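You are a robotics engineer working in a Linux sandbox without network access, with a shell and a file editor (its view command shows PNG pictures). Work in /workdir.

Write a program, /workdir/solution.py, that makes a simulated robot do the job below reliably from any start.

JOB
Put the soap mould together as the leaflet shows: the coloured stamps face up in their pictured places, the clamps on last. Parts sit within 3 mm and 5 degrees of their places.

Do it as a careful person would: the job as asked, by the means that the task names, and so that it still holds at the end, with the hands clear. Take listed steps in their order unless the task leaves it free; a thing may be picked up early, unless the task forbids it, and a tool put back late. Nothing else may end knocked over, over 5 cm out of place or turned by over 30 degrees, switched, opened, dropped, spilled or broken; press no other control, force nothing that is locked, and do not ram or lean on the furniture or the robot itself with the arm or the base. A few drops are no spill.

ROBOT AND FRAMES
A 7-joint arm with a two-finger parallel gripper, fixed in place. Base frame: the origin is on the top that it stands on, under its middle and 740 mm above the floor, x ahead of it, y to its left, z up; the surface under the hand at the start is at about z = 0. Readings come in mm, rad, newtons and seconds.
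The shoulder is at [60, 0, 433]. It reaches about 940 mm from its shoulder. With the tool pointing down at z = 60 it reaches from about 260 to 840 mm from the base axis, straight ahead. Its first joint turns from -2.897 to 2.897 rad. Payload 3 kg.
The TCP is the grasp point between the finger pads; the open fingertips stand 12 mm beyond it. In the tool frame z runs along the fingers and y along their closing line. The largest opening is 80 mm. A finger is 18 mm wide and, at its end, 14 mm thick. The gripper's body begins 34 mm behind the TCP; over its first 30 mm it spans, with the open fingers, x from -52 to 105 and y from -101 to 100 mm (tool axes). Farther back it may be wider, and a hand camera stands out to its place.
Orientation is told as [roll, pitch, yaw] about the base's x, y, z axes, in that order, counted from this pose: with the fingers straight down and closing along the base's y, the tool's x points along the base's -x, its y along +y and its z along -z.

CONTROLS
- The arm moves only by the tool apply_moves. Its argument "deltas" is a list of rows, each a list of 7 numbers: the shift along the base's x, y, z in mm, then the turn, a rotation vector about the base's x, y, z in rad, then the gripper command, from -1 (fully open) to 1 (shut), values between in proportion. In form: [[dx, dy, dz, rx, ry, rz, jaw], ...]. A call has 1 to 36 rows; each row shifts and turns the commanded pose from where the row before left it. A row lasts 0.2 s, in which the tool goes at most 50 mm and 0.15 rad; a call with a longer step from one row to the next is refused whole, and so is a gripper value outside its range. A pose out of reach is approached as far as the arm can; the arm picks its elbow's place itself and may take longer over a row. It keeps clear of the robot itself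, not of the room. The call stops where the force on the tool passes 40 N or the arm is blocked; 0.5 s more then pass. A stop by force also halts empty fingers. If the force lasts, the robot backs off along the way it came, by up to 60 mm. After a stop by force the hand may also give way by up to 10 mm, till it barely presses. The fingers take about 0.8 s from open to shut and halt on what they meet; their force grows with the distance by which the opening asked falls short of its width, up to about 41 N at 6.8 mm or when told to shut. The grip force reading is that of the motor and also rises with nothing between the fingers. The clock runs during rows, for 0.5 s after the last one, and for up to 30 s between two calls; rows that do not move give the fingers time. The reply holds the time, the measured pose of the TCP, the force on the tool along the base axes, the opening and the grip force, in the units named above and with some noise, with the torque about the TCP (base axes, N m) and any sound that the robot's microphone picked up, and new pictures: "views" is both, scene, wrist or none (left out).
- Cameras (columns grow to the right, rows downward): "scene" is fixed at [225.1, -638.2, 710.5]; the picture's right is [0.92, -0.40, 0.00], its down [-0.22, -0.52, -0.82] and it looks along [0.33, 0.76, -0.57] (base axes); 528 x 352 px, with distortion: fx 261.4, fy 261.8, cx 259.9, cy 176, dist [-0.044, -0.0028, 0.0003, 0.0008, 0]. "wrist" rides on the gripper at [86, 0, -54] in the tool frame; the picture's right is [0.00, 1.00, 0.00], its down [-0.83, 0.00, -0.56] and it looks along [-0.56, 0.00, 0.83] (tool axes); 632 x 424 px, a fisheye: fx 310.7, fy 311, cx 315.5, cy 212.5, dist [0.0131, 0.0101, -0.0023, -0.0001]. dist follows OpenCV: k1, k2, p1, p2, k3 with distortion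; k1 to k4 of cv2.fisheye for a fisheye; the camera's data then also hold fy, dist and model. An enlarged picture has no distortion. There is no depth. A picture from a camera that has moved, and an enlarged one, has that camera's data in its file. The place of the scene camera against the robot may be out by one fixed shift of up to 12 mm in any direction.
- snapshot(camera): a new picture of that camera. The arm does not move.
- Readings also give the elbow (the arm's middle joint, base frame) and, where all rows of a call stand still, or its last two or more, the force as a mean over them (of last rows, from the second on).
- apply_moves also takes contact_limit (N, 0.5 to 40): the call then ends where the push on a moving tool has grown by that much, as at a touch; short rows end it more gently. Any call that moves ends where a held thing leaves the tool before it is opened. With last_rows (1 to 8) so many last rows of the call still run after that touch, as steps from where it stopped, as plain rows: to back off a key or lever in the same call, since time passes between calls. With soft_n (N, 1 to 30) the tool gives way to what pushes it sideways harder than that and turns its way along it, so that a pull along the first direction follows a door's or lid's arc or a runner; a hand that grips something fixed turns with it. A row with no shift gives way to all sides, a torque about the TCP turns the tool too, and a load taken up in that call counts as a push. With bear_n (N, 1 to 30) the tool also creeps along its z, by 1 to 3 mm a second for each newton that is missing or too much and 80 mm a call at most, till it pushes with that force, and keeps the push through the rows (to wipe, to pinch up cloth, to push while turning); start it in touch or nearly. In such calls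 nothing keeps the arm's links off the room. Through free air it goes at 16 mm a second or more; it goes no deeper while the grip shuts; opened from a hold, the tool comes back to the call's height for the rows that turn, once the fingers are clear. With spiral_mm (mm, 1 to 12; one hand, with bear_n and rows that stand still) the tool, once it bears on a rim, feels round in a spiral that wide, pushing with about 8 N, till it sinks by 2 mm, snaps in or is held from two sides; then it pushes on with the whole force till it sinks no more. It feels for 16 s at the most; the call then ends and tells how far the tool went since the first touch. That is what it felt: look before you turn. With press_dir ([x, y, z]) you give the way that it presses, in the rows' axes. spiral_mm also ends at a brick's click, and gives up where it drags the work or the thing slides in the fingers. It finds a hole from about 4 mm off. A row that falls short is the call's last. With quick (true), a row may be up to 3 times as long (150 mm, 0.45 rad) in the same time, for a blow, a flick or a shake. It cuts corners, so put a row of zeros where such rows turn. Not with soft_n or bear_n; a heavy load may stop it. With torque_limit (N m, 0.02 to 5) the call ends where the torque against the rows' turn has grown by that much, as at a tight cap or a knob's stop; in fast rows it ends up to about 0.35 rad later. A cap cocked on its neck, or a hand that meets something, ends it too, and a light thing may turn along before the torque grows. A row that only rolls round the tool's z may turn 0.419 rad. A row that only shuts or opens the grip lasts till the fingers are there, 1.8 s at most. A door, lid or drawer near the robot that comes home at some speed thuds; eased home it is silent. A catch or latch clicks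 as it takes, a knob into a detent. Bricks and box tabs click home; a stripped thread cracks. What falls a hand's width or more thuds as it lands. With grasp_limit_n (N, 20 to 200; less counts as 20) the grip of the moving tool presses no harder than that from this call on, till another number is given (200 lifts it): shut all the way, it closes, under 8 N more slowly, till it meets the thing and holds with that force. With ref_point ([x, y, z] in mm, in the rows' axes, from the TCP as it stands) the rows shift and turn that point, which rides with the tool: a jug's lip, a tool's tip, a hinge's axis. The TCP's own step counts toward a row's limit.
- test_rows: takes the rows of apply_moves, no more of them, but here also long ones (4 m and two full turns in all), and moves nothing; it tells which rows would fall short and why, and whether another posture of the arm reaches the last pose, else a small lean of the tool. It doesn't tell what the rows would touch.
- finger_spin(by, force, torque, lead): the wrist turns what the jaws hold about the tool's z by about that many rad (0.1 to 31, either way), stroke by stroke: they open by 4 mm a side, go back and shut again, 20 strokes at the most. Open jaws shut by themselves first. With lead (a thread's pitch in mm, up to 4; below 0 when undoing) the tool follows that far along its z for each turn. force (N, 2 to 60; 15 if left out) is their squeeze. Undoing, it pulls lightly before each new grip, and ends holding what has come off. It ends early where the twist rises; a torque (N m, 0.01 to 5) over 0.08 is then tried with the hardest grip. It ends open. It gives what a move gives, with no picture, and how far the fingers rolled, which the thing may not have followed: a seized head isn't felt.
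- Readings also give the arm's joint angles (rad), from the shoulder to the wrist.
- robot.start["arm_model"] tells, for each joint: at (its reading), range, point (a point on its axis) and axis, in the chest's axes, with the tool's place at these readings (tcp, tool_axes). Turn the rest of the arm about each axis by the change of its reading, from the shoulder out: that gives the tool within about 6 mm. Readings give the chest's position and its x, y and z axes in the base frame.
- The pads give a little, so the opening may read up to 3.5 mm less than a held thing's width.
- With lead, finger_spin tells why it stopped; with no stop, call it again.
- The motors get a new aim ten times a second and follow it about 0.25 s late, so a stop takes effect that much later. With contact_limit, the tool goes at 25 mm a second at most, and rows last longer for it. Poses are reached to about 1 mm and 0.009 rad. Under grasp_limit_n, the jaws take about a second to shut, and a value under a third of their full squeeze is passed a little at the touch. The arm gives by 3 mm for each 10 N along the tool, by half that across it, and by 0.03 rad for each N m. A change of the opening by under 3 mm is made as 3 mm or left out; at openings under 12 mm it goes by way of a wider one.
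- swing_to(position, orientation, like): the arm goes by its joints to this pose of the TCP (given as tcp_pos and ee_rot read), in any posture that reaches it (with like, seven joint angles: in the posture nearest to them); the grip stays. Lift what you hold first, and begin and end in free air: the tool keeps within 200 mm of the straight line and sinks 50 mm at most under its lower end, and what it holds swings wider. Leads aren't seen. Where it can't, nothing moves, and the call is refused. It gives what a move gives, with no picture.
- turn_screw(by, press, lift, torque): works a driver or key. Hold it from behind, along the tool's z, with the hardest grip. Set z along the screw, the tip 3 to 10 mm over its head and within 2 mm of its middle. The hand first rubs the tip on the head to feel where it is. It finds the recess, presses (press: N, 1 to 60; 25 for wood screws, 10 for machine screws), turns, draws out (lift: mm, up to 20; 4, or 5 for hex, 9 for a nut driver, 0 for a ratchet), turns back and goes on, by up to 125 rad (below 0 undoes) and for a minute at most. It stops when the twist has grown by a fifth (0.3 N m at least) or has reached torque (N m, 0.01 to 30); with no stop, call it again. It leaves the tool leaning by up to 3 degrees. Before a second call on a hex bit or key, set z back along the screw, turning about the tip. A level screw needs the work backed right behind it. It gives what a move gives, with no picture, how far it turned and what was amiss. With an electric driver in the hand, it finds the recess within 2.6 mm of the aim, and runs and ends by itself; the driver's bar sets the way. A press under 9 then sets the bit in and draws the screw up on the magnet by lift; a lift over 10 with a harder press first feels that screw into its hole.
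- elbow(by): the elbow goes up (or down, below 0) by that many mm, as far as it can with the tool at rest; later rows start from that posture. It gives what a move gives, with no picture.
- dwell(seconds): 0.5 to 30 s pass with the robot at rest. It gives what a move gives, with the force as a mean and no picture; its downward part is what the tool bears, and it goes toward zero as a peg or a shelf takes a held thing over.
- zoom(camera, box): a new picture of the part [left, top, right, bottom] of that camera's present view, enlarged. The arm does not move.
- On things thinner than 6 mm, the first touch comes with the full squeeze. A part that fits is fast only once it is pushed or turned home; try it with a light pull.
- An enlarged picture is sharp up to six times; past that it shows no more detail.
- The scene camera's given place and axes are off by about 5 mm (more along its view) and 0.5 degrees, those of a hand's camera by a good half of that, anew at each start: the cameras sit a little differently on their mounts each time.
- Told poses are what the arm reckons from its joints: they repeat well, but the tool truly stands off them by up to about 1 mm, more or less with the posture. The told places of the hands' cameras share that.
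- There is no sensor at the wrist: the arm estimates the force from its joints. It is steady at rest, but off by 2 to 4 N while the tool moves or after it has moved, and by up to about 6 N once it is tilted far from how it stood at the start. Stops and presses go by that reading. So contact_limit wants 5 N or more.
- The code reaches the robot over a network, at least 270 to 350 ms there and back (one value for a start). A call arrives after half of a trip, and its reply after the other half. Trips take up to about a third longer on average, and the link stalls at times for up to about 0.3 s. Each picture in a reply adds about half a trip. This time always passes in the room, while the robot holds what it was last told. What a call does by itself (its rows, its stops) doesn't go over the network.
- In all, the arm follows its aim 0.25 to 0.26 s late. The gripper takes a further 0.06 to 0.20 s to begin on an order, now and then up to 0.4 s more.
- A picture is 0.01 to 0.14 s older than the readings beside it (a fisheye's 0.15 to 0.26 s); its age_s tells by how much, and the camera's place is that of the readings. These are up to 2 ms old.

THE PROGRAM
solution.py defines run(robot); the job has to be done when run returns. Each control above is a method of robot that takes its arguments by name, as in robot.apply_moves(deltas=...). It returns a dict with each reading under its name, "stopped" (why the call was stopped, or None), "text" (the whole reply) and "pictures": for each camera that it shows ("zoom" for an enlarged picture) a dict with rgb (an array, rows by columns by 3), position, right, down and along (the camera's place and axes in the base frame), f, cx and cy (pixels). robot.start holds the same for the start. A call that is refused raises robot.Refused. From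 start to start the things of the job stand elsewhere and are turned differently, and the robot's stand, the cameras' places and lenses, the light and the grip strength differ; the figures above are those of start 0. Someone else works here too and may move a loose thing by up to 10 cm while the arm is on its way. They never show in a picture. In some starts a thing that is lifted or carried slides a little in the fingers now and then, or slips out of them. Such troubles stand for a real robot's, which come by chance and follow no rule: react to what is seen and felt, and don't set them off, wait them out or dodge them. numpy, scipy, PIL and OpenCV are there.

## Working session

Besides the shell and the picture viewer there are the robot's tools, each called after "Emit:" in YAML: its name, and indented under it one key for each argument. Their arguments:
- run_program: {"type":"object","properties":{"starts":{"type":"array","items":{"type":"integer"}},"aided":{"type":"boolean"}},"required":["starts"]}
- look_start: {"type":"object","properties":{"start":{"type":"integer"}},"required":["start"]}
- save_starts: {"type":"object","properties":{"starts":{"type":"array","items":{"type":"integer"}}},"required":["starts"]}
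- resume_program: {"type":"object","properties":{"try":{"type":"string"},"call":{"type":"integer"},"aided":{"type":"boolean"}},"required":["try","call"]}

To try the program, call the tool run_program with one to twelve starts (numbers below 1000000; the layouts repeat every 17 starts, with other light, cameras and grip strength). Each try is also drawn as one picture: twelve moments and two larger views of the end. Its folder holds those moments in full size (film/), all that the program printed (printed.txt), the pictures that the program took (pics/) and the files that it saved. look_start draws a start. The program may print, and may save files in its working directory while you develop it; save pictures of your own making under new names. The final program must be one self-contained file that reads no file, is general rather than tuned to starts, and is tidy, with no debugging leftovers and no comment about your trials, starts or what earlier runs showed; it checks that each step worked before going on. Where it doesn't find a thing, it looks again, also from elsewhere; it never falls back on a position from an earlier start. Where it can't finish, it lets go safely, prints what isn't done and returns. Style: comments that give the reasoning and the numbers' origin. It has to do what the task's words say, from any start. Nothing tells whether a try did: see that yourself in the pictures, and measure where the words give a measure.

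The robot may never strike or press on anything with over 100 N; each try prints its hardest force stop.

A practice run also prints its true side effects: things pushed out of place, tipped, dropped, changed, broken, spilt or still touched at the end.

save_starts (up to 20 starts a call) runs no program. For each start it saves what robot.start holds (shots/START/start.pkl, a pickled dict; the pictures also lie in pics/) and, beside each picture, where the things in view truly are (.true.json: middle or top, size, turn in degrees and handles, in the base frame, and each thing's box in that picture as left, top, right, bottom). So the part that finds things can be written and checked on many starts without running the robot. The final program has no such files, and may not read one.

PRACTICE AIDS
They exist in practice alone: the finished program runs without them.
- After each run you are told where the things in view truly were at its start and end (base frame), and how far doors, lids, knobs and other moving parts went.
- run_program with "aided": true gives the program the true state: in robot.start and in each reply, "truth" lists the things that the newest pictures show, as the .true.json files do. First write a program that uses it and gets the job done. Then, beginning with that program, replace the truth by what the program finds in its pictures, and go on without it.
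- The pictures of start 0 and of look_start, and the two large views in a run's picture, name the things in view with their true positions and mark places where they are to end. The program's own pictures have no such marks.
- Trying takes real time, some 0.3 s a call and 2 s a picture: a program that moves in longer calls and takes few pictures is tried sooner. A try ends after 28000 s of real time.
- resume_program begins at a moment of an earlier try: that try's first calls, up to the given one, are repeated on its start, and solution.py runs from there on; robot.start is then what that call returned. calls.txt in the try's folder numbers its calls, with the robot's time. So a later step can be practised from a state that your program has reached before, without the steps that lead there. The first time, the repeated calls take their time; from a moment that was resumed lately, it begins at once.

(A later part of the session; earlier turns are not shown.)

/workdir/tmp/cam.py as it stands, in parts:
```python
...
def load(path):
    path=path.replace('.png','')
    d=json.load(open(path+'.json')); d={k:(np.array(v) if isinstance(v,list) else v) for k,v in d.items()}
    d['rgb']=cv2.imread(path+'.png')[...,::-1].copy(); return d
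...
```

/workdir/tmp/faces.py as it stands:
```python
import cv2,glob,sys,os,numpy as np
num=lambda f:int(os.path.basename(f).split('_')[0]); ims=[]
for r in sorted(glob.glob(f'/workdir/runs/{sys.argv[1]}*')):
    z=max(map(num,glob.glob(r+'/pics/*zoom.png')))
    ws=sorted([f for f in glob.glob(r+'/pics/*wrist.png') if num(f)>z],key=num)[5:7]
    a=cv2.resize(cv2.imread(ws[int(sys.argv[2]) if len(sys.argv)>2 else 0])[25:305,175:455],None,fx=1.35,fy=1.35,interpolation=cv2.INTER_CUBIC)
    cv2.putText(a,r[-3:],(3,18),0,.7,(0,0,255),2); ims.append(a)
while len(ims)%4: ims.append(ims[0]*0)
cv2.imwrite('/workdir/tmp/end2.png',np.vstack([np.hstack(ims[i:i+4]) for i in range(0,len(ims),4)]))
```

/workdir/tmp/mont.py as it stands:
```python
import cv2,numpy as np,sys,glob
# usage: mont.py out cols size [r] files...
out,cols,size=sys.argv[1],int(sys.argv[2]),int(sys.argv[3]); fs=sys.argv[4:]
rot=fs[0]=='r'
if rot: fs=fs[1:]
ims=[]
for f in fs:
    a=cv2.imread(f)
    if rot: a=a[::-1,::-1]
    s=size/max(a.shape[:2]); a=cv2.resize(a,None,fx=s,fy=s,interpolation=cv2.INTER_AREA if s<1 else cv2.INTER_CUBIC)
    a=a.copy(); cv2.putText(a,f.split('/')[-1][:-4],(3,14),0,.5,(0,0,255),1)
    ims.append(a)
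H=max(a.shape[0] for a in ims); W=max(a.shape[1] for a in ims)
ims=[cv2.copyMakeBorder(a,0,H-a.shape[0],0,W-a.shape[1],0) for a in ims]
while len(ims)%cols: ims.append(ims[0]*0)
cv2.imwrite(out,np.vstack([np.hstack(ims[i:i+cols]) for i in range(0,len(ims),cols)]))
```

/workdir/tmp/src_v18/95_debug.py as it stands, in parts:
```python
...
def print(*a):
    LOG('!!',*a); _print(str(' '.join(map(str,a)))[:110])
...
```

```bash
cd /workdir && cmp solution.py tmp/solution_v18.py; ls runs/078_start224/film; ls runs/078_start224/pics/*.png | wc -l; P=runs/078_start224/pics; python3 tmp/mont.py tmp/a.png 4 380 $(ls $P/*wrist.png | sed -n '20,27p') $(ls $P/*wrist.png | tail -4)
```

```text
00_0s.png
01_46s.png
02_129s.png
03_209s.png
04_336s.png
05_522s.png
06_726s.png
07_944s.png
08_1226s.png
09_1586s.png
10_1967s.png
11_2442s.png
230
```

View /workdir/tmp/a.png

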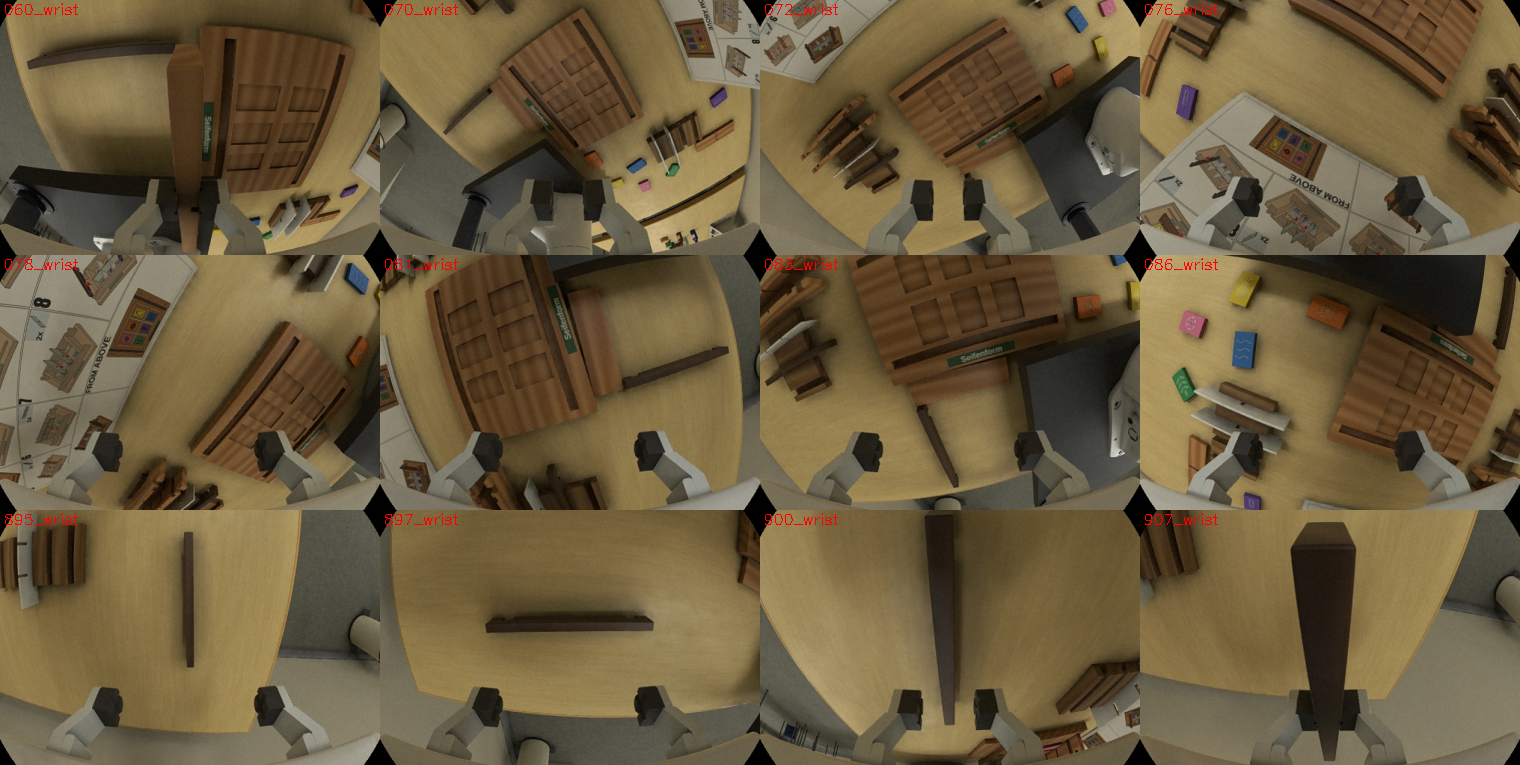

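```bash
cd /workdir && cat > tmp/peek.py <<'E'
def run(robot):
    s=robot.start; print(s.get('stopped'),s.get('tcp_pos'),s.get('ee_rot'),s.get('ft_force'),s.get('width'))
E
cat > tmp/seq.py <<'E'
import glob,json,os,sys,numpy as np
r,lo,hi=sys.argv[1],int(sys.argv[2]),int(sys.argv[3])
c=[(int(l.split()[0]),float(l.split()[1]),l.split()[3]) for l in open(f'/workdir/runs/{r}/calls.txt') if l[0].isdigit()]
js=sorted((j for j in glob.glob(f'/workdir/runs/{r}/pics/*.json') if 'true' not in j and not os.path.basename(j).startswith('000')),key=lambda j:int(os.path.basename(j).split('_')[0]))
k=0;t0=0;cur=''
for n,t,w in c:
    if w in('snapshot','zoom'):
        if lo<=n<=hi: print(cur,f'|{n} p{os.path.basename(js[k])[:5]}',*np.round(json.load(open(js[k]))['position']).astype(int))
        k+=1;cur=''
    else: cur+=f' {n}:a{t-t0:.1f}' if w=='apply_moves' else ' W'
    t0=t
E
python3 tmp/seq.py 078_start224 36 62; echo; python3 tmp/seq.py 078_start221 470 570
```

```text
 W |36 p046_w 515 132 244
 W 38:a5.1 |39 p051_w 419 326 138
 40:a2.1 41:a2.0 42:a1.8 43:a1.8 44:a1.7 W |46 p060_w 112 404 229
 47:a4.7 48:a2.5 49:a1.2 50:a2.6 51:a1.9 52:a2.7 W |54 p070_w 331 389 392
 W |56 p072_w 350 242 392
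 57:a2.6 W |59 p076_w 453 235 280
 W |61 p078_w 490 175 279

 469:a1.9 470:a1.0 471:a7.1 |472 p525_w 395 172 154
 473:a2.3 474:a7.0 |475 p528_w 395 173 130
 476:a1.9 |477 p530_w 396 173 122
 478:a1.9 479:a2.4 |480 p533_w 395 173 190
 481:a1.9 W |483 p536_w 236 332 272
 W |485 p538_w 422 150 272
 486:a7.9 W |488 p541_w 235 331 272
 W |490 p543_w 422 148 272
 491:a7.4 W |493 p547_w 236 330 272
 W |495 p549_w 422 149 272
 496:a7.4 W |498 p552_w 235 331 272
 W |500 p554_w 423 148 272
 501:a2.2 W |503 p557_w 236 332 271
 W |505 p559_w 422 149 272
 506:a2.2 W |508 p562_w 236 331 272
 W |510 p565_w 422 149 272
 511:a2.3 W |513 p568_w 236 331 271
 W |515 p570_w 422 149 272
 516:a2.3 W |518 p573_w 236 330 272
 W |520 p575_w 423 149 272
 521:a2.3 W |523 p578_w 236 330 272
 W |525 p580_w 422 148 272
 526:a2.3 W |528 p583_w 236 331 272
 W |530 p585_w 423 149 272
 531:a2.3 W |533 p589_w 236 331 271
 W |535 p591_w 423 150 271
 536:a2.3 W |538 p594_w 236 331 272
 W |540 p596_w 423 149 272
 541:a2.3 W |543 p599_w 236 330 272
 W |545 p601_w 422 149 272
 546:a2.3 W |548 p604_w 235 331 271
 W |550 p606_w 422 149 272
 551:a2.3 W |553 p609_w 236 331 272
 W |555 p611_w 423 149 271
 556:a2.3 W |558 p615_w 236 331 271
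 W |560 p617_w 423 150 272
 561:a2.3 W |563 p620_w 236 331 272
 W |565 p622_w 423 149 271
```

```bash
cd /workdir && cp tmp/peek.py solution.py; P=runs/078_start221/pics; python3 tmp/mont.py tmp/a.png 3 510 $P/{525,528,530,533,536,538}_wrist.png
```

```text
(no output)
```

Emit:
resume_program:
  try: "078_start224"
  call: 50
  aided: true

```text
start 224: the program ran to its end; ended at 124 s after 0 calls; force stops 0; side effects: none; picture: runs/079_start224/film.png
truly, at the start (base frame, mm): pink soap stamp middle [257.0, -184.0, 6.0], turned -4.0 degrees; orange soap stamp middle [175.0, 43.0, 6.0], turned 176.0 degrees; yellow soap stamp middle [177.0, -99.0, 6.0], turned 85.0 degrees; green soap stamp middle [371.0, -175.0, 6.0], turned -42.0 degrees; purple soap stamp middle [581.0, 15.0, 6.0], turned 99.0 degrees; blue soap stamp middle [270.0, -64.0, 6.0], turned -78.0 degrees; dark mould clamp middle [-6.0, 369.0, 14.0], turned -1.0 degrees; dark mould clamp middle [248.0, 567.0, 20.0], turned -90.0 degrees; long divider middle [296.0, 567.0, 29.0], turned -90.0 degrees; mould side middle [344.0, 566.0, 33.0], turned -90.0 degrees; mould side middle [392.0, 566.0, 33.0], turned 90.0 degrees; short divider middle [350.0, -35.0, 29.0], turned -90.0 degrees; short divider middle [392.0, -35.0, 29.0], turned -90.0 degrees; mould end middle [454.0, 236.0, 23.0], turned -69.0 degrees; mould end middle [549.0, -125.0, 6.0], turned -2.0 degrees; slotted rest middle [413.0, -35.0, 10.0], turned -90.0 degrees
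truly, at the end (base frame, mm): pink soap stamp middle [257.0, -184.0, 6.0], turned -4.0 degrees; orange soap stamp middle [175.0, 43.0, 6.0], turned 176.0 degrees; green soap stamp middle [371.0, -175.0, 6.0], turned -42.0 degrees; purple soap stamp middle [581.0, 15.0, 6.0], turned 99.0 degrees; blue soap stamp middle [270.0, -64.0, 6.0], turned -78.0 degrees; dark mould clamp middle [-7.0, 370.0, 14.0], turned -1.0 degrees; dark mould clamp middle [248.0, 567.0, 20.0], turned -90.0 degrees; long divider middle [296.0, 567.0, 29.0], turned -90.0 degrees; mould side middle [344.0, 566.0, 33.0], turned -90.0 degrees; mould side middle [392.0, 566.0, 33.0], turned 90.0 degrees; short divider middle [350.0, -35.0, 29.0], turned -90.0 degrees; short divider middle [392.0, -35.0, 29.0], turned -90.0 degrees; mould end middle [115.0, 295.0, 6.0], turned -94.0 degrees; mould end middle [549.0, -125.0, 6.0], turned -2.0 degrees; soap mould base middle [250.0, 249.0, 12.0], turned -91.0 degrees; slotted rest middle [296.0, 567.0, 10.0], turned -90.0 degrees
stopped in row 10: the held thing left the tool; the commanded pose is now the measured one [158.8, 306.9, 50.6] [-0.004, -0.002, -1.578] [-1.7, 2.3, -0.5] 0.0
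```

View /workdir/tmp/a.png

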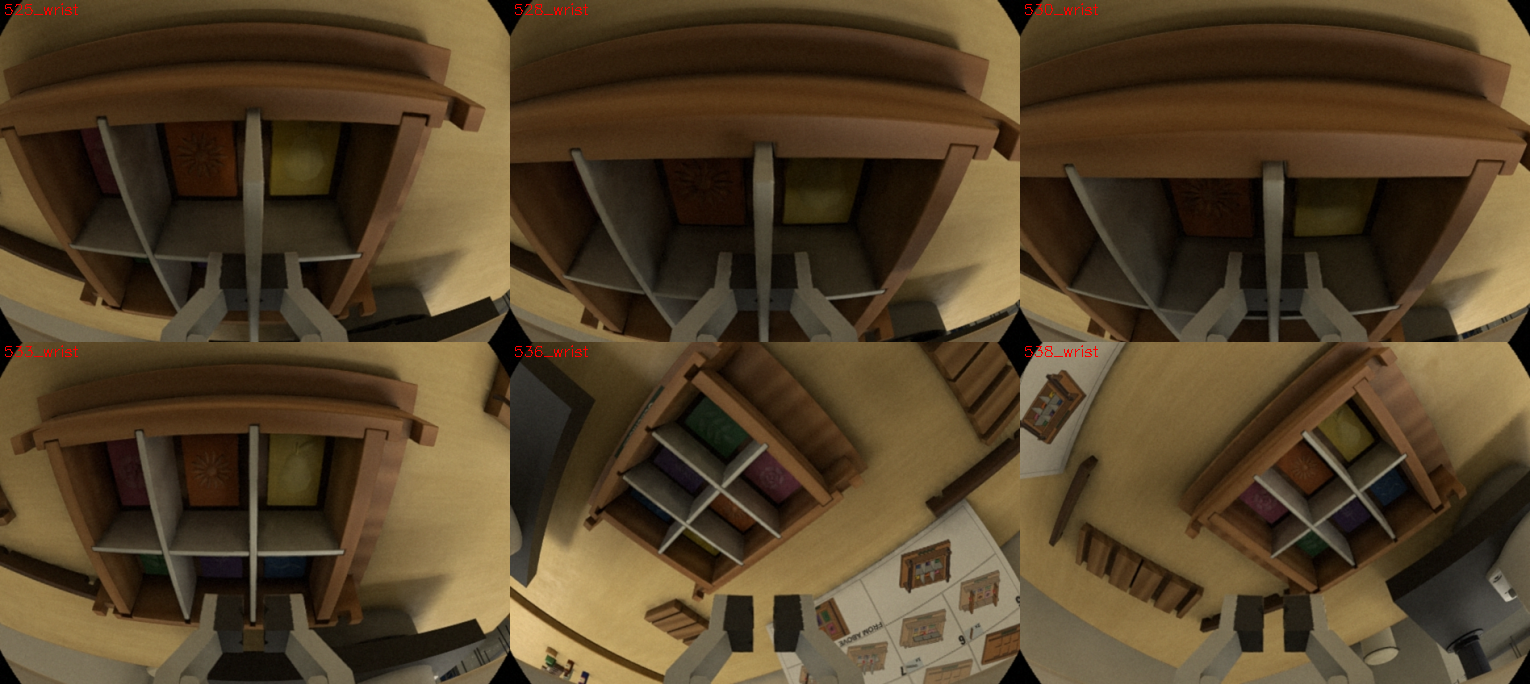

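```bash
cd /workdir && cp tmp/solution_v18.py solution.py
```

```text
(no output)
```

```bash
cd /workdir && ls && cmp solution.py tmp/solution_v18.py && wc -l src/* solution.py && cat src/60_parts*
```

```text
build.sh
final.py
pics
runs
shots
solution.py
src
start0
tmp
    19 src/00_head.py
   221 src/10_geometry.py
   181 src/15_parts.py
   339 src/20_vision.py
   158 src/25_search.py
   265 src/27_room.py
   147 src/30_arm.py
   362 src/40_plan.py
   145 src/50_work.py
   722 src/60_parts.py
    10 src/90_job.py
    38 src/95_debug.py
  2539 solution.py
  5146 total


# ---------------------------------------------------------------- finding, taking and seating parts

# The tries at a rim: mm of circling, and mm aside along and across the part in case the pictures mislead.
# Circles of 1.3 mm find a groove from 2 mm off; wider ones press too hard on its walls.
TRIES = ((.8, 0, 0), (1.3, 0, 0), (1.3, 1.5, 0), (1.3, -1.5, 0), (1.3, 0, 1.3), (1.3, 0, -1.3))
SLOT_TRIES = TRIES[:2] + tuple((1.3, 0, across) for across in (1.3, -1.3, 2.8, -2.8))      # a rest's slots are open at both ends
PECK = 7.5             # mm under a rim at which a picture tells whether a part has passed it
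SEATED = .55           # a seated part shows about 0.8 of its edges, an empty seat under 0.4 of them
TRUE_SEAT = 2.8        # mm that a seated part's corners may seem to be off; the job allows 3
ATTEMPTS = 16          # at one place; a part that lies badly needs up to four, and every slip one more
BUMPS = 4              # at one place; to go on bumping into what no picture shows would only do harm
UPRIGHT = [np.eye(3)]
ON_END = [turn(1, -math.pi / 2), turn(1, math.pi / 2)]


def astray(part, target):
    """How far the part's furthest corner is from where it belongs."""
    corners = part.shape.corners()
    return np.linalg.norm(apply(part.pose, corners) - apply(target.pose, corners), axis=1).max()


def ways_up(part):
    """The six level ways that a part may lie, the most like its present one first."""
    return sorted((turn(0, flip) @ way for way in WAYS_UP for flip in (0, math.pi)), key=lambda way: -way[2] @ part.pose[2, :3])


class Assembler(Hand):
    def __init__(self, robot):
        super().__init__(robot)
        self.base = Thing('base', np.eye(4))
        self.steps = leaflet_steps(self.base)
        self.places = [place for step in self.steps for place in step]
        self.misses = 0                  # how often in a row a part was looked for in vain

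    # ------------------------------------------------------------ finding

    def survey(self):
        """Looks over the table from two rings of poses, 400 mm up, and learns how the camera sits."""
        arm, room, views = self.arm, self.room, []
        room.things = []
        self.check(arm.move(shifted(arm.aim, [0, 0, max(0, 400 - arm.aim[2, 3])]), step=40))
        for radius, pitch, bearings in ((360, 38, (85, 50, 17, -17, -50, -85)), (530, 16, (-60, -25, 10, 45, 78))):
            for bearing in bearings:
                tool = tool_pose(from_polar(radius, bearing * DEG, 400), bearing * DEG, pitch * DEG)
                self.travel(tool, arm.model.solve(tool))
                views.append(self.look())
        self.camera.table = table_colour(views)
        room.find_table(views)
        room.scan(views, SHOULDER, 1050, FAMILIES[:2])
        if not room.all('base'):
            self.search('base')
        base = self.base
        base.pose = room.all('base')[0].pose
        corners = apply(base.pose, base.shape.corners())
        close = [self.look_at(apply(base.pose, .7 * base.shape.corners()), 290, [twist]) for twist in (-90, 0, 90, 180)]
        room.things = room.without(*room.all('base'))
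        agreed = calibrate(base, close + [sketch.view for sketch in best_sketches(corners, room.sketch(views), 3)], room.things)
        LOG(f'cal {agreed:.2f}', base.pose[:3, 3], TW(np.eye(4), self.camera.offset))
        if agreed < SURE:
            raise Trouble('the views of the base disagree')
        room.things = [base]
        DUMP('survey', self, *views, *close)
        room.scan(views + close, SHOULDER, 1050)
        self.clues = [(kind, None, rest.pose[:3, 3]) for kind in REST_OF for rest in room.all(REST_OF[kind])]
        LOG('  lacks', [colour or kinds[0] for kinds, colour in FAMILIES if room.lacks(kinds, colour)])

    def examine(self, points, height, slant=0):
        """Looks at the points from two sides, and brings the room up to date round them.  Returns the views.

        The first look is from straight above, unless a slant (mm) is asked.  After a miss, the looks are from elsewhere.
        """
        views, tall = [], max(0, np.ptp(points[:, 2]) - 80)      # what stands tall shows best from beside
        for twist, aside in ((0, max(slant, 50 * (self.misses > 0))), (90, 70)):
            twist += 37 * self.misses
            with contextlib.suppress(Trouble):
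                views.append(self.look_at(points, height, (twist, twist - 180), aside + tall))
        if views:
            DUMP('examine', self, *views)
            for thing in self.room.review(views):
                LOG('  gone', thing.name, thing.pose[:3, 3])
                self.forget(thing)
            self.room.scan(views, points.mean(0), 430, focus=90)
        return views

    def look_round(self, spot):
        self.examine(np.array([[x, y, 0] for x in (-90, 90) for y in (-90, 90)]) + [*spot[:2], 10], 270)

    def follow_clues(self):
        """Looks for what was lost from sight even before it is needed, since the hand has to keep off it."""
        clues, self.clues = self.clues, []
        for kind, colour, spot in clues:
            if self.room.lacks([kind], colour):
                self.look_round(spot)

    def search(self, kind, colour=None):
        """Looks for such a thing at its rest, and then all over the table, beginning where one was last seen."""
        room = self.room
        first = [thing.pose[:3, 3] for thing in room.forgotten if (thing.kind, thing.colour) == (kind, colour)][-1:]
        first += [rest.pose[:3, 3] for rest in room.all(REST_OF.get(kind))]
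        spots = [from_polar(radius, bearing * DEG, 0) for radius, step in ((260, 55), (490, 31), (720, 22))
                 for bearing in range(-110, 111, step)]
        spots.sort(key=lambda spot: np.linalg.norm(spot - (first or [SHOULDER])[0]))
        for spot in first + [spot for spot in spots if inside(room.outline, spot) > 40]:
            self.look_round(spot)
            if room.loose(kind, colour):
                return
        self.misses += 1
        raise Trouble(f'no {colour or kind} is to be seen')

    def inspect(self, part):
        """Finds the part anew from close by, and returns it as it then appears."""
        room = self.room
        self.forget(part)
        on_edge = part.kind == 'stamp' and abs(part.pose[2, 2]) < .6          # from above it then shows next to nothing
        views = self.examine(apply(part.pose, part.shape.corners(12)), 220, 70 * on_edge)
        seen = min(room.loose(part.kind, part.colour), default=None,
                   key=lambda thing: np.linalg.norm(thing.pose[:3, 3] - part.pose[:3, 3]))
        if not seen or np.linalg.norm(seen.pose[:3, 3] - part.pose[:3, 3]) > 40:
            self.misses += 1
            raise Trouble(f'the {part.name} is not where it was')
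        self.misses = 0
        seen.pose = shifted(seen.pose, [0, 0, max(0, seen.shape.size.min() / 2 - seen.pose[2, 3])])
        if seen.kind == 'stamp':
            turn_like(seen, part)                # on edge, its motif cannot be read
            if abs(seen.pose[2, 2]) > .6:
                close = self.enlarge(views[-1], apply(seen.pose, seen.shape.corners()))
                refine(seen, views + [close], room.without(seen), (2, 1))
                turn_to_motif(seen, close)
        LOG(f'  inspect {seen.score:.2f}', seen.pose[:3, 3], 'up', seen.pose[2, :3], TW(part.pose, seen.pose))
        TRUE(self, seen)
        return seen

    # ------------------------------------------------------------ taking

    def borrow(self, part, targets_for):
        """Takes up a part before its turn, if it can be brought to one of its targets.  Returns the plan, or None."""
        plan = self.planner.plan(part, targets_for(part))
        if plan:
            part = self.inspect(part)
            plan = self.planner.plan(part, targets_for(part))
        if plan:
            LOG('  borrow', part.name, f'{plan.cost:.1f}', plan.grip.tool[:3, 3], plan.target.pose[:3, 3], *plan.target.stroke)
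            self.pick(plan)
        return plan

    def sweep(self, thing, shifts):
        """Pushes a thing by one of the (cost, shift), with a plank for a blade: that reaches under the robot's plate.

        Returns whether there was room to do so.
        """
        planks = [part for kind in ('end', 'clamp', 'side') for part in self.room.loose(kind) if abs(part.pose[2, 2]) > .98]
        plans = (self.borrow(plank, lambda blade: self.planner.strokes(blade, thing, shifts)) for plank in planks)
        target = next((plan.target for plan in plans if plan), None)
        if not target:
            return False
        self.bring(target)
        way, entry = self.way, target.pose @ inverse(self.held.local)
        start, end = (shifted(entry, shift) for shift in target.stroke)
        # The hand leaves by the way that it came, from wherever it may be stopped.
        for stop, back in ((entry, []), (start, [entry]), (end, [start, entry])):
            self.way = Way([entry] * 2 + back + way.poses[1:], way.joints)
            stopped = self.arm.move(stop, step=5, contact_limit=PUSH)
            LOG('  stroke', self.arm.pose[:3, 3], self.arm.reply['ft_force'], stopped)
            self.check(stopped)
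        push = target.stroke[1] - target.stroke[0]
        thing.pose = shifted(thing.pose, push - BLADE_GAP * unit(push))
        self.put_away()
        return True

    def shove(self, thing, shifts):
        """Pushes a thing by one of the (cost, shift) with the shut fingers.  Returns whether there was room to do so."""
        arm = self.arm
        way, end = self.planner.shove(thing, shifts) or (None, None)
        if way:
            start = way.poses[0]
            LOG('  shove', thing.name, start[:3, 3], end[:3, 3], start[:3, 2])
            self.travel(way.poses[-1], way.joints)
            arm.set_opening(0)
            self.descend(way)
            self.check(arm.move(start, step=3, contact_limit=TOUCH))
            arm.move(end, step=5, contact_limit=PUSH)
            push = arm.pose[:3, 3] - start[:3, 3]
            LOG('  pushed', push, arm.reply['ft_force'], arm.reply['stopped'])
            thing.pose = shifted(thing.pose, (push - BLADE_GAP * unit(push)) * [1, 1, 0])
            arm.move(start, step=5, contact_limit=PUSH)
        return bool(way)

    def clear_round(self, thing):
        """Moves away the nearest loose part that can be moved."""
        parts = [part for part in self.room.without(thing) if part.kind in RIMS and not part.carrier
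                 and part.shape.size[1] > THIN and part.hull.gap(thing.hull, 200) < 200]
        for part in sorted(parts, key=lambda part: part.hull.gap(thing.hull, 200)):
            plan = self.borrow(part, lambda part: self.planner.free_spots(part, [ways_up(part)[0]], thing.pose[:3, 3]))
            if plan:
                return self.put(plan.target)
        raise Trouble(f'the {thing.name} cannot be reached')

    def free_slot(self):
        """Moves a short divider to a slot further out, since a plank can be stood on end only near by.  Returns whether it did."""
        def further_out(part):
            return [spot for spot in self.planner.resting_places(part, UPRIGHT)
                    if polar(spot.pose[:3, 3])[0] > polar(part.pose[:3, 3])[0] + 100]

        plans = (self.borrow(part, further_out) for part in self.room.loose('short divider') if abs(part.pose[2, 2]) > .98)
        target = next((plan.target for plan in plans if plan), None)
        if target:
            self.put(target)
        return bool(target)

    def unblock(self, part):
        """Makes room for the hand round a part that it cannot take where it lies."""
        if part.kind == 'long divider' and abs(part.pose[2, 1]) > .9 and self.free_slot():
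            return
        planner, stamp, shifts = self.planner, part.kind == 'stamp', []
        now, away = planner.openness(part, np.zeros(3)), planner.resting_places(part, ways_up(part)[:1])
        # A plank goes straight only along its own axes, and it is enough if one of its ends comes free.
        for shift in planner.slides(part, (30, 60, 90, 130, 180, 230), 10 if stamp else 90):
            freed = not stamp and self.leading_on(part, [Target(shifted(part.pose, shift))], away)
            gain = planner.openness(part, shift) - now + 15 * bool(freed)
            if gain > 10:
                shifts.append((np.linalg.norm(shift) / 60 - gain / 8, shift))
        lying = lowest(part.hull) < 3 and highest(part.hull) < 60
        if not lying or not (stamp and self.sweep(part, shifts) or self.shove(part, shifts)):
            self.clear_round(part)

    def make_room(self):
        """Slides the base out if the mould would meet the robot's plate, by less than the 50 mm that count as out of place."""
        def gap(shift):
            return min(SHAPES[place.kind].hull.at(shifted(base.pose @ place.seats[0], shift)).gap(UNDER_PLATE) for place in self.places)

        base, home = self.base, self.base.pose
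        for _ in range(5):
            if gap(np.zeros(3)) > 3:
                return
            with self.attempt('making room'):
                self.put_away()
                self.follow_clues()
                shifts = [(-gap(shift) / 3, shift) for shift in self.planner.slides(base, range(10, 41, 10), 90)
                          if gap(shift) > 5 and np.linalg.norm(base.pose[:3, 3] + shift - home[:3, 3]) < 42]
                if not self.sweep(base, shifts):
                    self.clear_round(base)
            self.find_base()

    def pick(self, plan):
        arm, part, grip = self.arm, plan.part, plan.grip
        arm.opening = plan.opening
        self.travel(plan.fetch.poses[-1], plan.fetch.joints)
        self.descend(plan.fetch)
        before, view = part.pose, self.look()
        DUMP('near', self, view)
        # From straight above, a wide search may take one edge for another; so it is the last resort.
        for reaches in ((1.6, 1), (5, 2.5, 1.2)):
            score = refine(part, [view], self.room.without(part), reaches)
            LOG(f'  near {score:.2f}', TW(before, part.pose))
            if score > SURE:
                break
            part.pose = before
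        else:
            raise Trouble(f'the {part.name} is not under the hand')
        tool = part.pose @ grip.tool
        # The arm may land over 1 mm low, so the fingertips keep 2 mm off the table where the bite can spare that.
        tool[2, 3] += max(0, min(grip.bite / 5, 2) - lowest(finger_boxes(arm.opening).at(tool)))
        self.settle_on(shifted(tool, [0, 0, min(grip.bite + 8, arm.aim[2, 3] - tool[2, 3])]))
< truncated lines 291-462 >
...       part.ride(None)
        self.held, part.free = None, True
        self.arm.set_opening(self.grip.width + 2 * ROOM_TO_LEAVE)

    def put(self, target):
        """Brings the held part to the target and opens the fingers there."""
        part = self.held
        self.bring(target)
        if target.place:
            target.place.tried = target
            if not any(self.insert(target, *manner) for manner in (TRIES if target.place.holder is self.base else SLOT_TRIES)):
                target.place.tried = None
                target.place.balks += 1
                raise Trouble(f'the {part.name} does not go in')
        else:
            self.lower(target.pose @ inverse(part.local))
        self.let_go()
        part.pose = pose([*part.pose[:2, 3], target.pose[2, 3]], target.pose[:3, :3])

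    def seat(self, target):
        """Puts the held part into its place in the mould, and makes sure that it sits there."""
        part, place = self.held, target.place
        try:
            self.put(target)
        finally:
            # What slips out right over its place may fall into it.
            if not self.held and np.linalg.norm((part.pose - target.pose)[:2, 3]) < 20:
                place.tried = target
        self.check(self.arm.move(shifted(self.arm.aim, [0, 0, self.way.poses[1][2, 3] - self.arm.aim[2, 3]]), step=9))
        view = self.look()
        DUMP('confirm', self, view)
        self.measure(self.base, view, (4, 2, 1))
        score, seen = self.sighting(target, [view])
        if score > SEATED and astray(seen, target) < TRUE_SEAT:
            self.room.things = self.room.without(part)
            self.count_in(seen, target)
        self.withdraw()
        if not place.part:
            raise Trouble(f'the {place.name} does not sit in its place')

    def first_handy(self, targets):
        """One of the targets to which the held part can be brought."""
        return next((target for target in self.room.random.permutation(targets) if self.way_to(target)), None)

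    def regrip(self, spot, place):
        """Stands the held divider on the table and takes it anew, as suits the place, without letting it fall over.

        That also levels it, and tells how deep it is in the fingers, which pictures of so thin a thing hardly do.
        """
        part, arm = self.held, self.arm
        self.put(spot)
        plan = self.planner.plan(part, targets_in(place), closing=self.grip.tool[:3, 1])
        if not plan:
            self.grasp(Plan(part, self.grip, arm.opening, spot, self.way, 0))
            raise Trouble(f'the {part.name} cannot be taken better')
        tool = part.pose @ plan.grip.tool
        # The hand rights itself early on its way along the divider, so that it clears the divider's top.
        arm.move(pose(.7 * arm.aim[:3, 3] + .3 * tool[:3, 3], tool[:3, :3]), tool, step=4, contact_limit=TOUCH)
        self.way = plan.fetch
        self.grasp(plan)
        return plan

    # ------------------------------------------------------------ checking

    def sighting(self, target, views):
        """How well the views show a part at the target, and that part.  A plank may also lean or hang there."""
        place = target.place
        hull = SHAPES[place.kind].hull.at(target.pose)
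        foot = pose([*target.pose[:2, 3], lowest(hull)], target.pose[:3, :3])
        others = self.room.without(place.part, *self.room.parts_in(hull))

        def trial(lean, lift, sigma):
            frame = shifted(foot @ pose(rotation=turn(0, lean * DEG)) @ inverse(foot) @ target.pose, [0, 0, lift])
            part = Thing(place.kind, frame, place.colour, free=True)
            return agreement(part, fit([part], views, [Unknown(part, 'local', sigma)], others, (2, 1))), part

        best = trial(0, 0, [.4, .4, .4, .012, .003, .004])         # the sigmas of a part within its play
        if place.kind == 'stamp':
            # An empty pocket has much the same edges as a stamp, but not its colour.  A newly put stamp has to show its motif too.
            face_up = bool(place.part) or max(motif_match(best[1], view) for view in views) > MOTIF_SEEN
            best = best[0] * face_up * min(1, 2 * own_colour(best[1], views, boxes_of(others))), best[1]
        elif best[0] < .8:
            for lean, lift in ((4, 0), (-4, 0), (8, 0), (-8, 0), (0, 4), (0, 8), (0, 12), (0, 16)):
                score, part = trial(lean, lift, [.5, 1, 1.5, .03, .015, .004])
                if score - .08 > best[0] and part.pose[2, 3] > target.pose[2, 3] - 1:
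                    best = score - .08, part
        LOG(f'  sight {place.name} {best[0]:.2f} {astray(best[1], target):.1f}', TW(target.pose, best[1].pose) if astray(best[1], target) > 2 else '')
        return best

    def count_in(self, part, target):
        part.ride(self.base)
        self.room.things = self.room.without(part) + [part]
        target.place.part, target.place.tried = part, target

    def audit(self):
        """Looks into the mould.  What leans or hangs is righted, and what is not there counts as missing."""
        base, room, views, askew = self.base, self.room, [], []
        # From two opposite corners the height of every plank shows.  The hand can turn to one such pair at least.
        corner = (math.degrees(yaw_of(base.pose) - polar(base.pose[:3, 3])[1]) + 135) % 90 - 90
        for twist in (corner, corner + 180):
            views.append(self.look_at(apply(base.pose, .75 * base.shape.corners() + [0, 0, 20]), 240, [twist], 80))
            if not self.locate(base, views[-1]):
                self.find_base()
                raise Trouble('the base is not where it was')
        DUMP('audit', self, *views)
        mould = [base] + [place.part for place in self.places if place.part]
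        fit(mould, views, [Unknown(view, 'error', [.7, .7, .7, .002, .002, .002]) for view in views], room.without(*mould), (2, 1))
        # Between the dividers the stamps lie in deep shade, and nothing can move them any more.
        walled = any(place.part for place in self.places if place.kind == 'long divider')
        for place in [place for place in self.places if place.tried and not (walled and place.kind == 'stamp')]:
            target = place.tried
            score, part = self.sighting(target, views)
            # It takes more to doubt a part that was seen in its place before.
            if score < (LEAST_EDGES if place.part else SURE):
                if place.part:
                    self.forget(place.part)
                place.part = place.tried = None
                continue
            room.things = room.without(place.part, *room.parts_in(part.hull)) + [part]
            place.part = None
            if astray(part, target) < TRUE_SEAT:
                self.count_in(part, target)
            else:
                askew.append((part, target))
        for part, target in askew:
            self.right(part, target)

    def right(self, part, target):
        """Takes hold of a part that is askew in its place, and eases it home without lifting it."""
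        place = target.place
        place.nudges += 1
        plan = place.nudges <= 3 and self.planner.plan(part, [target])
        if not plan:
            # It is then taken out and put in afresh, unless later parts are built on it.
            if not any(later.part for later in self.places[self.places.index(place):] if later.kind != place.kind):
                place.tried = None
            return
        LOG('  right', part.name, plan.grip.tool[:3, 3], plan.grip.bite)
        self.pick(plan)
        self.arm.move(target.pose @ inverse(part.local), step=2, contact_limit=TOUCH + 3)
        self.check()
        self.let_go()
        self.withdraw()

    # ------------------------------------------------------------ one place

    def choose(self, place, refused):
        """Finds a loose part for the place from close by; of two, one that has fallen on the mould, or else the handier."""
        if not self.room.loose(place.kind, place.colour):
            self.search(place.kind, place.colour)
        parts = self.room.loose(place.kind, place.colour)
        mould = boxes_of(thing for thing in self.room.things if self.base in (thing, thing.carrier))
        parts = [part for part in parts if part.hull.gap(mould) < 3] or parts
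        if len(parts) > 1:
            plans = [self.planner.plan(part, targets_in(place), refused) for part in parts]
            parts = [parts[np.argmin([plan.cost if plan else np.inf for plan in plans])]]
        return self.inspect(parts[0])

    def leading_on(self, part, spots, targets, refused=(), dearest=np.inf):
        """Those spots from which the part could be taken on to one of the targets, by a grip that costs less than the dearest."""
        frame, good = part.pose, []
        for spot in spots:
            part.pose = spot.pose
            onward = self.planner.plan(part, targets, refused)
            if onward and onward.grip.cost < dearest:
                spot.cost += onward.cost
                good.append(spot)
        part.pose = frame
        return good

    def plan_for(self, part, place, refused):
        """A plan that seats the part, or else brings it to where a better grip can be had; or None."""
        planner = self.planner
        plan = planner.plan(part, targets_in(place), refused)
        if plan and (plan.grip.cost < 2 or place.eased):
            return plan
        upright = self.leading_on(part, planner.free_spots(part, UPRIGHT), targets_in(place), refused, plan.grip.cost - 1 if plan else np.inf)
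        # No one grip brings a plank from its flat side to its edge: it is first stood on its end.
        # Where the hand has no room to lean for that, the plank is carried into the open as it lies.
        stood = planner.resting_places(part, ON_END)
        elsewhere = [spot for spot in planner.resting_places(part, ways_up(part)[:1])
                     if np.linalg.norm(spot.pose[:3, 3] - part.pose[:3, 3]) > 100]
        return (planner.plan(part, upright, refused) or plan
                or planner.plan(part, self.leading_on(part, stood, upright, refused), refused)
                or planner.plan(part, elsewhere, refused)
                or planner.plan(part, [] if on_end(part.pose) else stood, refused))

    def advance(self, place, refused):
        """Seats a part in the place, or else moves one to where it can be taken better."""
        self.withdraw()
        # After two balks the part may be upside down, or the mould askew, so both are looked at afresh.
        afresh = place.balks > 1 and self.held and self.first_handy(self.planner.resting_places(self.held, UPRIGHT))
        if self.held and self.grip.width < THIN and not afresh:
            spot = self.first_handy(self.planner.free_spots(self.held, UPRIGHT))
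            if spot:
                return self.seat(self.regrip(spot, place).target)
        self.put_away()
        # After a try, a part may be in the place after all; the search by colour would miss wood on wood.
        if place.tried or afresh:
            place.balks = 0
            return self.audit()
        self.follow_clues()
        part = self.choose(place, refused)
        target = min(targets_in(place), key=lambda target: astray(part, target))
        if astray(part, target) < TRUE_SEAT:
            return self.count_in(part, target)
        plan = self.plan_for(part, place, refused)
        if not plan:
            return self.unblock(part)
        LOG(f'  plan {plan.cost:.1f}', 'seat' if plan.target.place is place else 'aside', plan.grip.tool[:3, 3], f'lean {np.degrees(np.arccos(-(part.pose @ plan.grip.tool)[2, 2])):.0f} bite', plan.grip.bite)
        refused.append(plan.grip)
        self.pick(plan)
        if plan.target.place is place:
            self.seat(plan.target)
        elif plan.grip.width < THIN and not plan.target.place:
            self.seat(self.regrip(plan.target, place).target)
        else:
            self.put(plan.target)
            refused.clear()
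            place.eased = plan.target.pose[2, 2] > .5

    def put_away(self):
        """Frees the hand: what it holds is put where it will stay, as nearly as can be the way up it is."""
        self.withdraw()
        if self.held:
            targets = (self.first_handy(self.planner.resting_places(self.held, [way])) for way in ways_up(self.held))
            target = next(filter(None, targets), None)
            if not target:
                raise Trouble(f'there is nowhere to put the {self.held.name}')
            self.put(target)
            self.withdraw()
        self.arm.set_opening(FULL_OPENING)

    def release(self):
        """Ends with the hand empty and clear of everything."""
        for _ in range(3):
            with self.attempt('freeing the hand'):
                return self.put_away()
        # What cannot be put away is set down where it is.
        arm = self.arm
        if self.held:
            arm.move(shifted(arm.aim, [0, 0, -lowest(self.body().at(arm.pose))]), step=2.5, contact_limit=TOUCH)
            self.let_go()
        arm.move(shifted(arm.aim, [0, 0, max(0, TRAVEL_Z - arm.aim[2, 3])]), step=9, contact_limit=2 * TOUCH)

    @contextlib.contextmanager
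    def attempt(self, what):
        """Reports a step that fails, so that it can be tried again.  A picture that shows nothing of use leaves a fit without data."""
        try:
            yield
        except (Trouble, self.robot.Refused, ValueError, IndexError) as trouble:
            LOG(__import__('traceback').format_exc()) if isinstance(trouble, (ValueError, IndexError)) and not isinstance(trouble, self.robot.Refused) else 0
            print(f'{what}: {trouble}')

    def fill(self, place):
        refused, bumps = [], len(self.room.unseen)
        for _ in range(ATTEMPTS):
            if not place.part and len(self.room.unseen) - bumps < BUMPS:
                with self.attempt(place.name):
                    self.advance(place, refused)
        return place.part

    def prepare(self):
        for _ in range(3):
            with self.attempt('survey'):
                self.survey()
                self.make_room()
                return True
        return False

    def work_through(self, due):
        """Fills the places, then looks the whole mould over and does again what is amiss.  Returns whether all is well."""
        for _ in range(4):
            for place in due:
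                place.part or LOG(place.name, f"t={self.arm.reply['t']:.0f}")
                if not self.fill(place):
                    return False
            with self.attempt('looking the mould over'):
                self.audit()
                if all(place.part for place in due):
                    return True
        return False

    def assemble(self):
        """Follows the leaflet, step by step.  Returns whether the mould is together."""
        return self.prepare() and all(self.work_through(self.places[:self.places.index(step[-1]) + 1]) for step in self.steps)
```

```bash
cd /workdir && python3 tmp/faces.py 078 0 && cp tmp/end2.png tmp/end2_a.png && python3 tmp/faces.py 078 1 && cp tmp/end2.png tmp/end2_b.png
```

```text
(no output)
```

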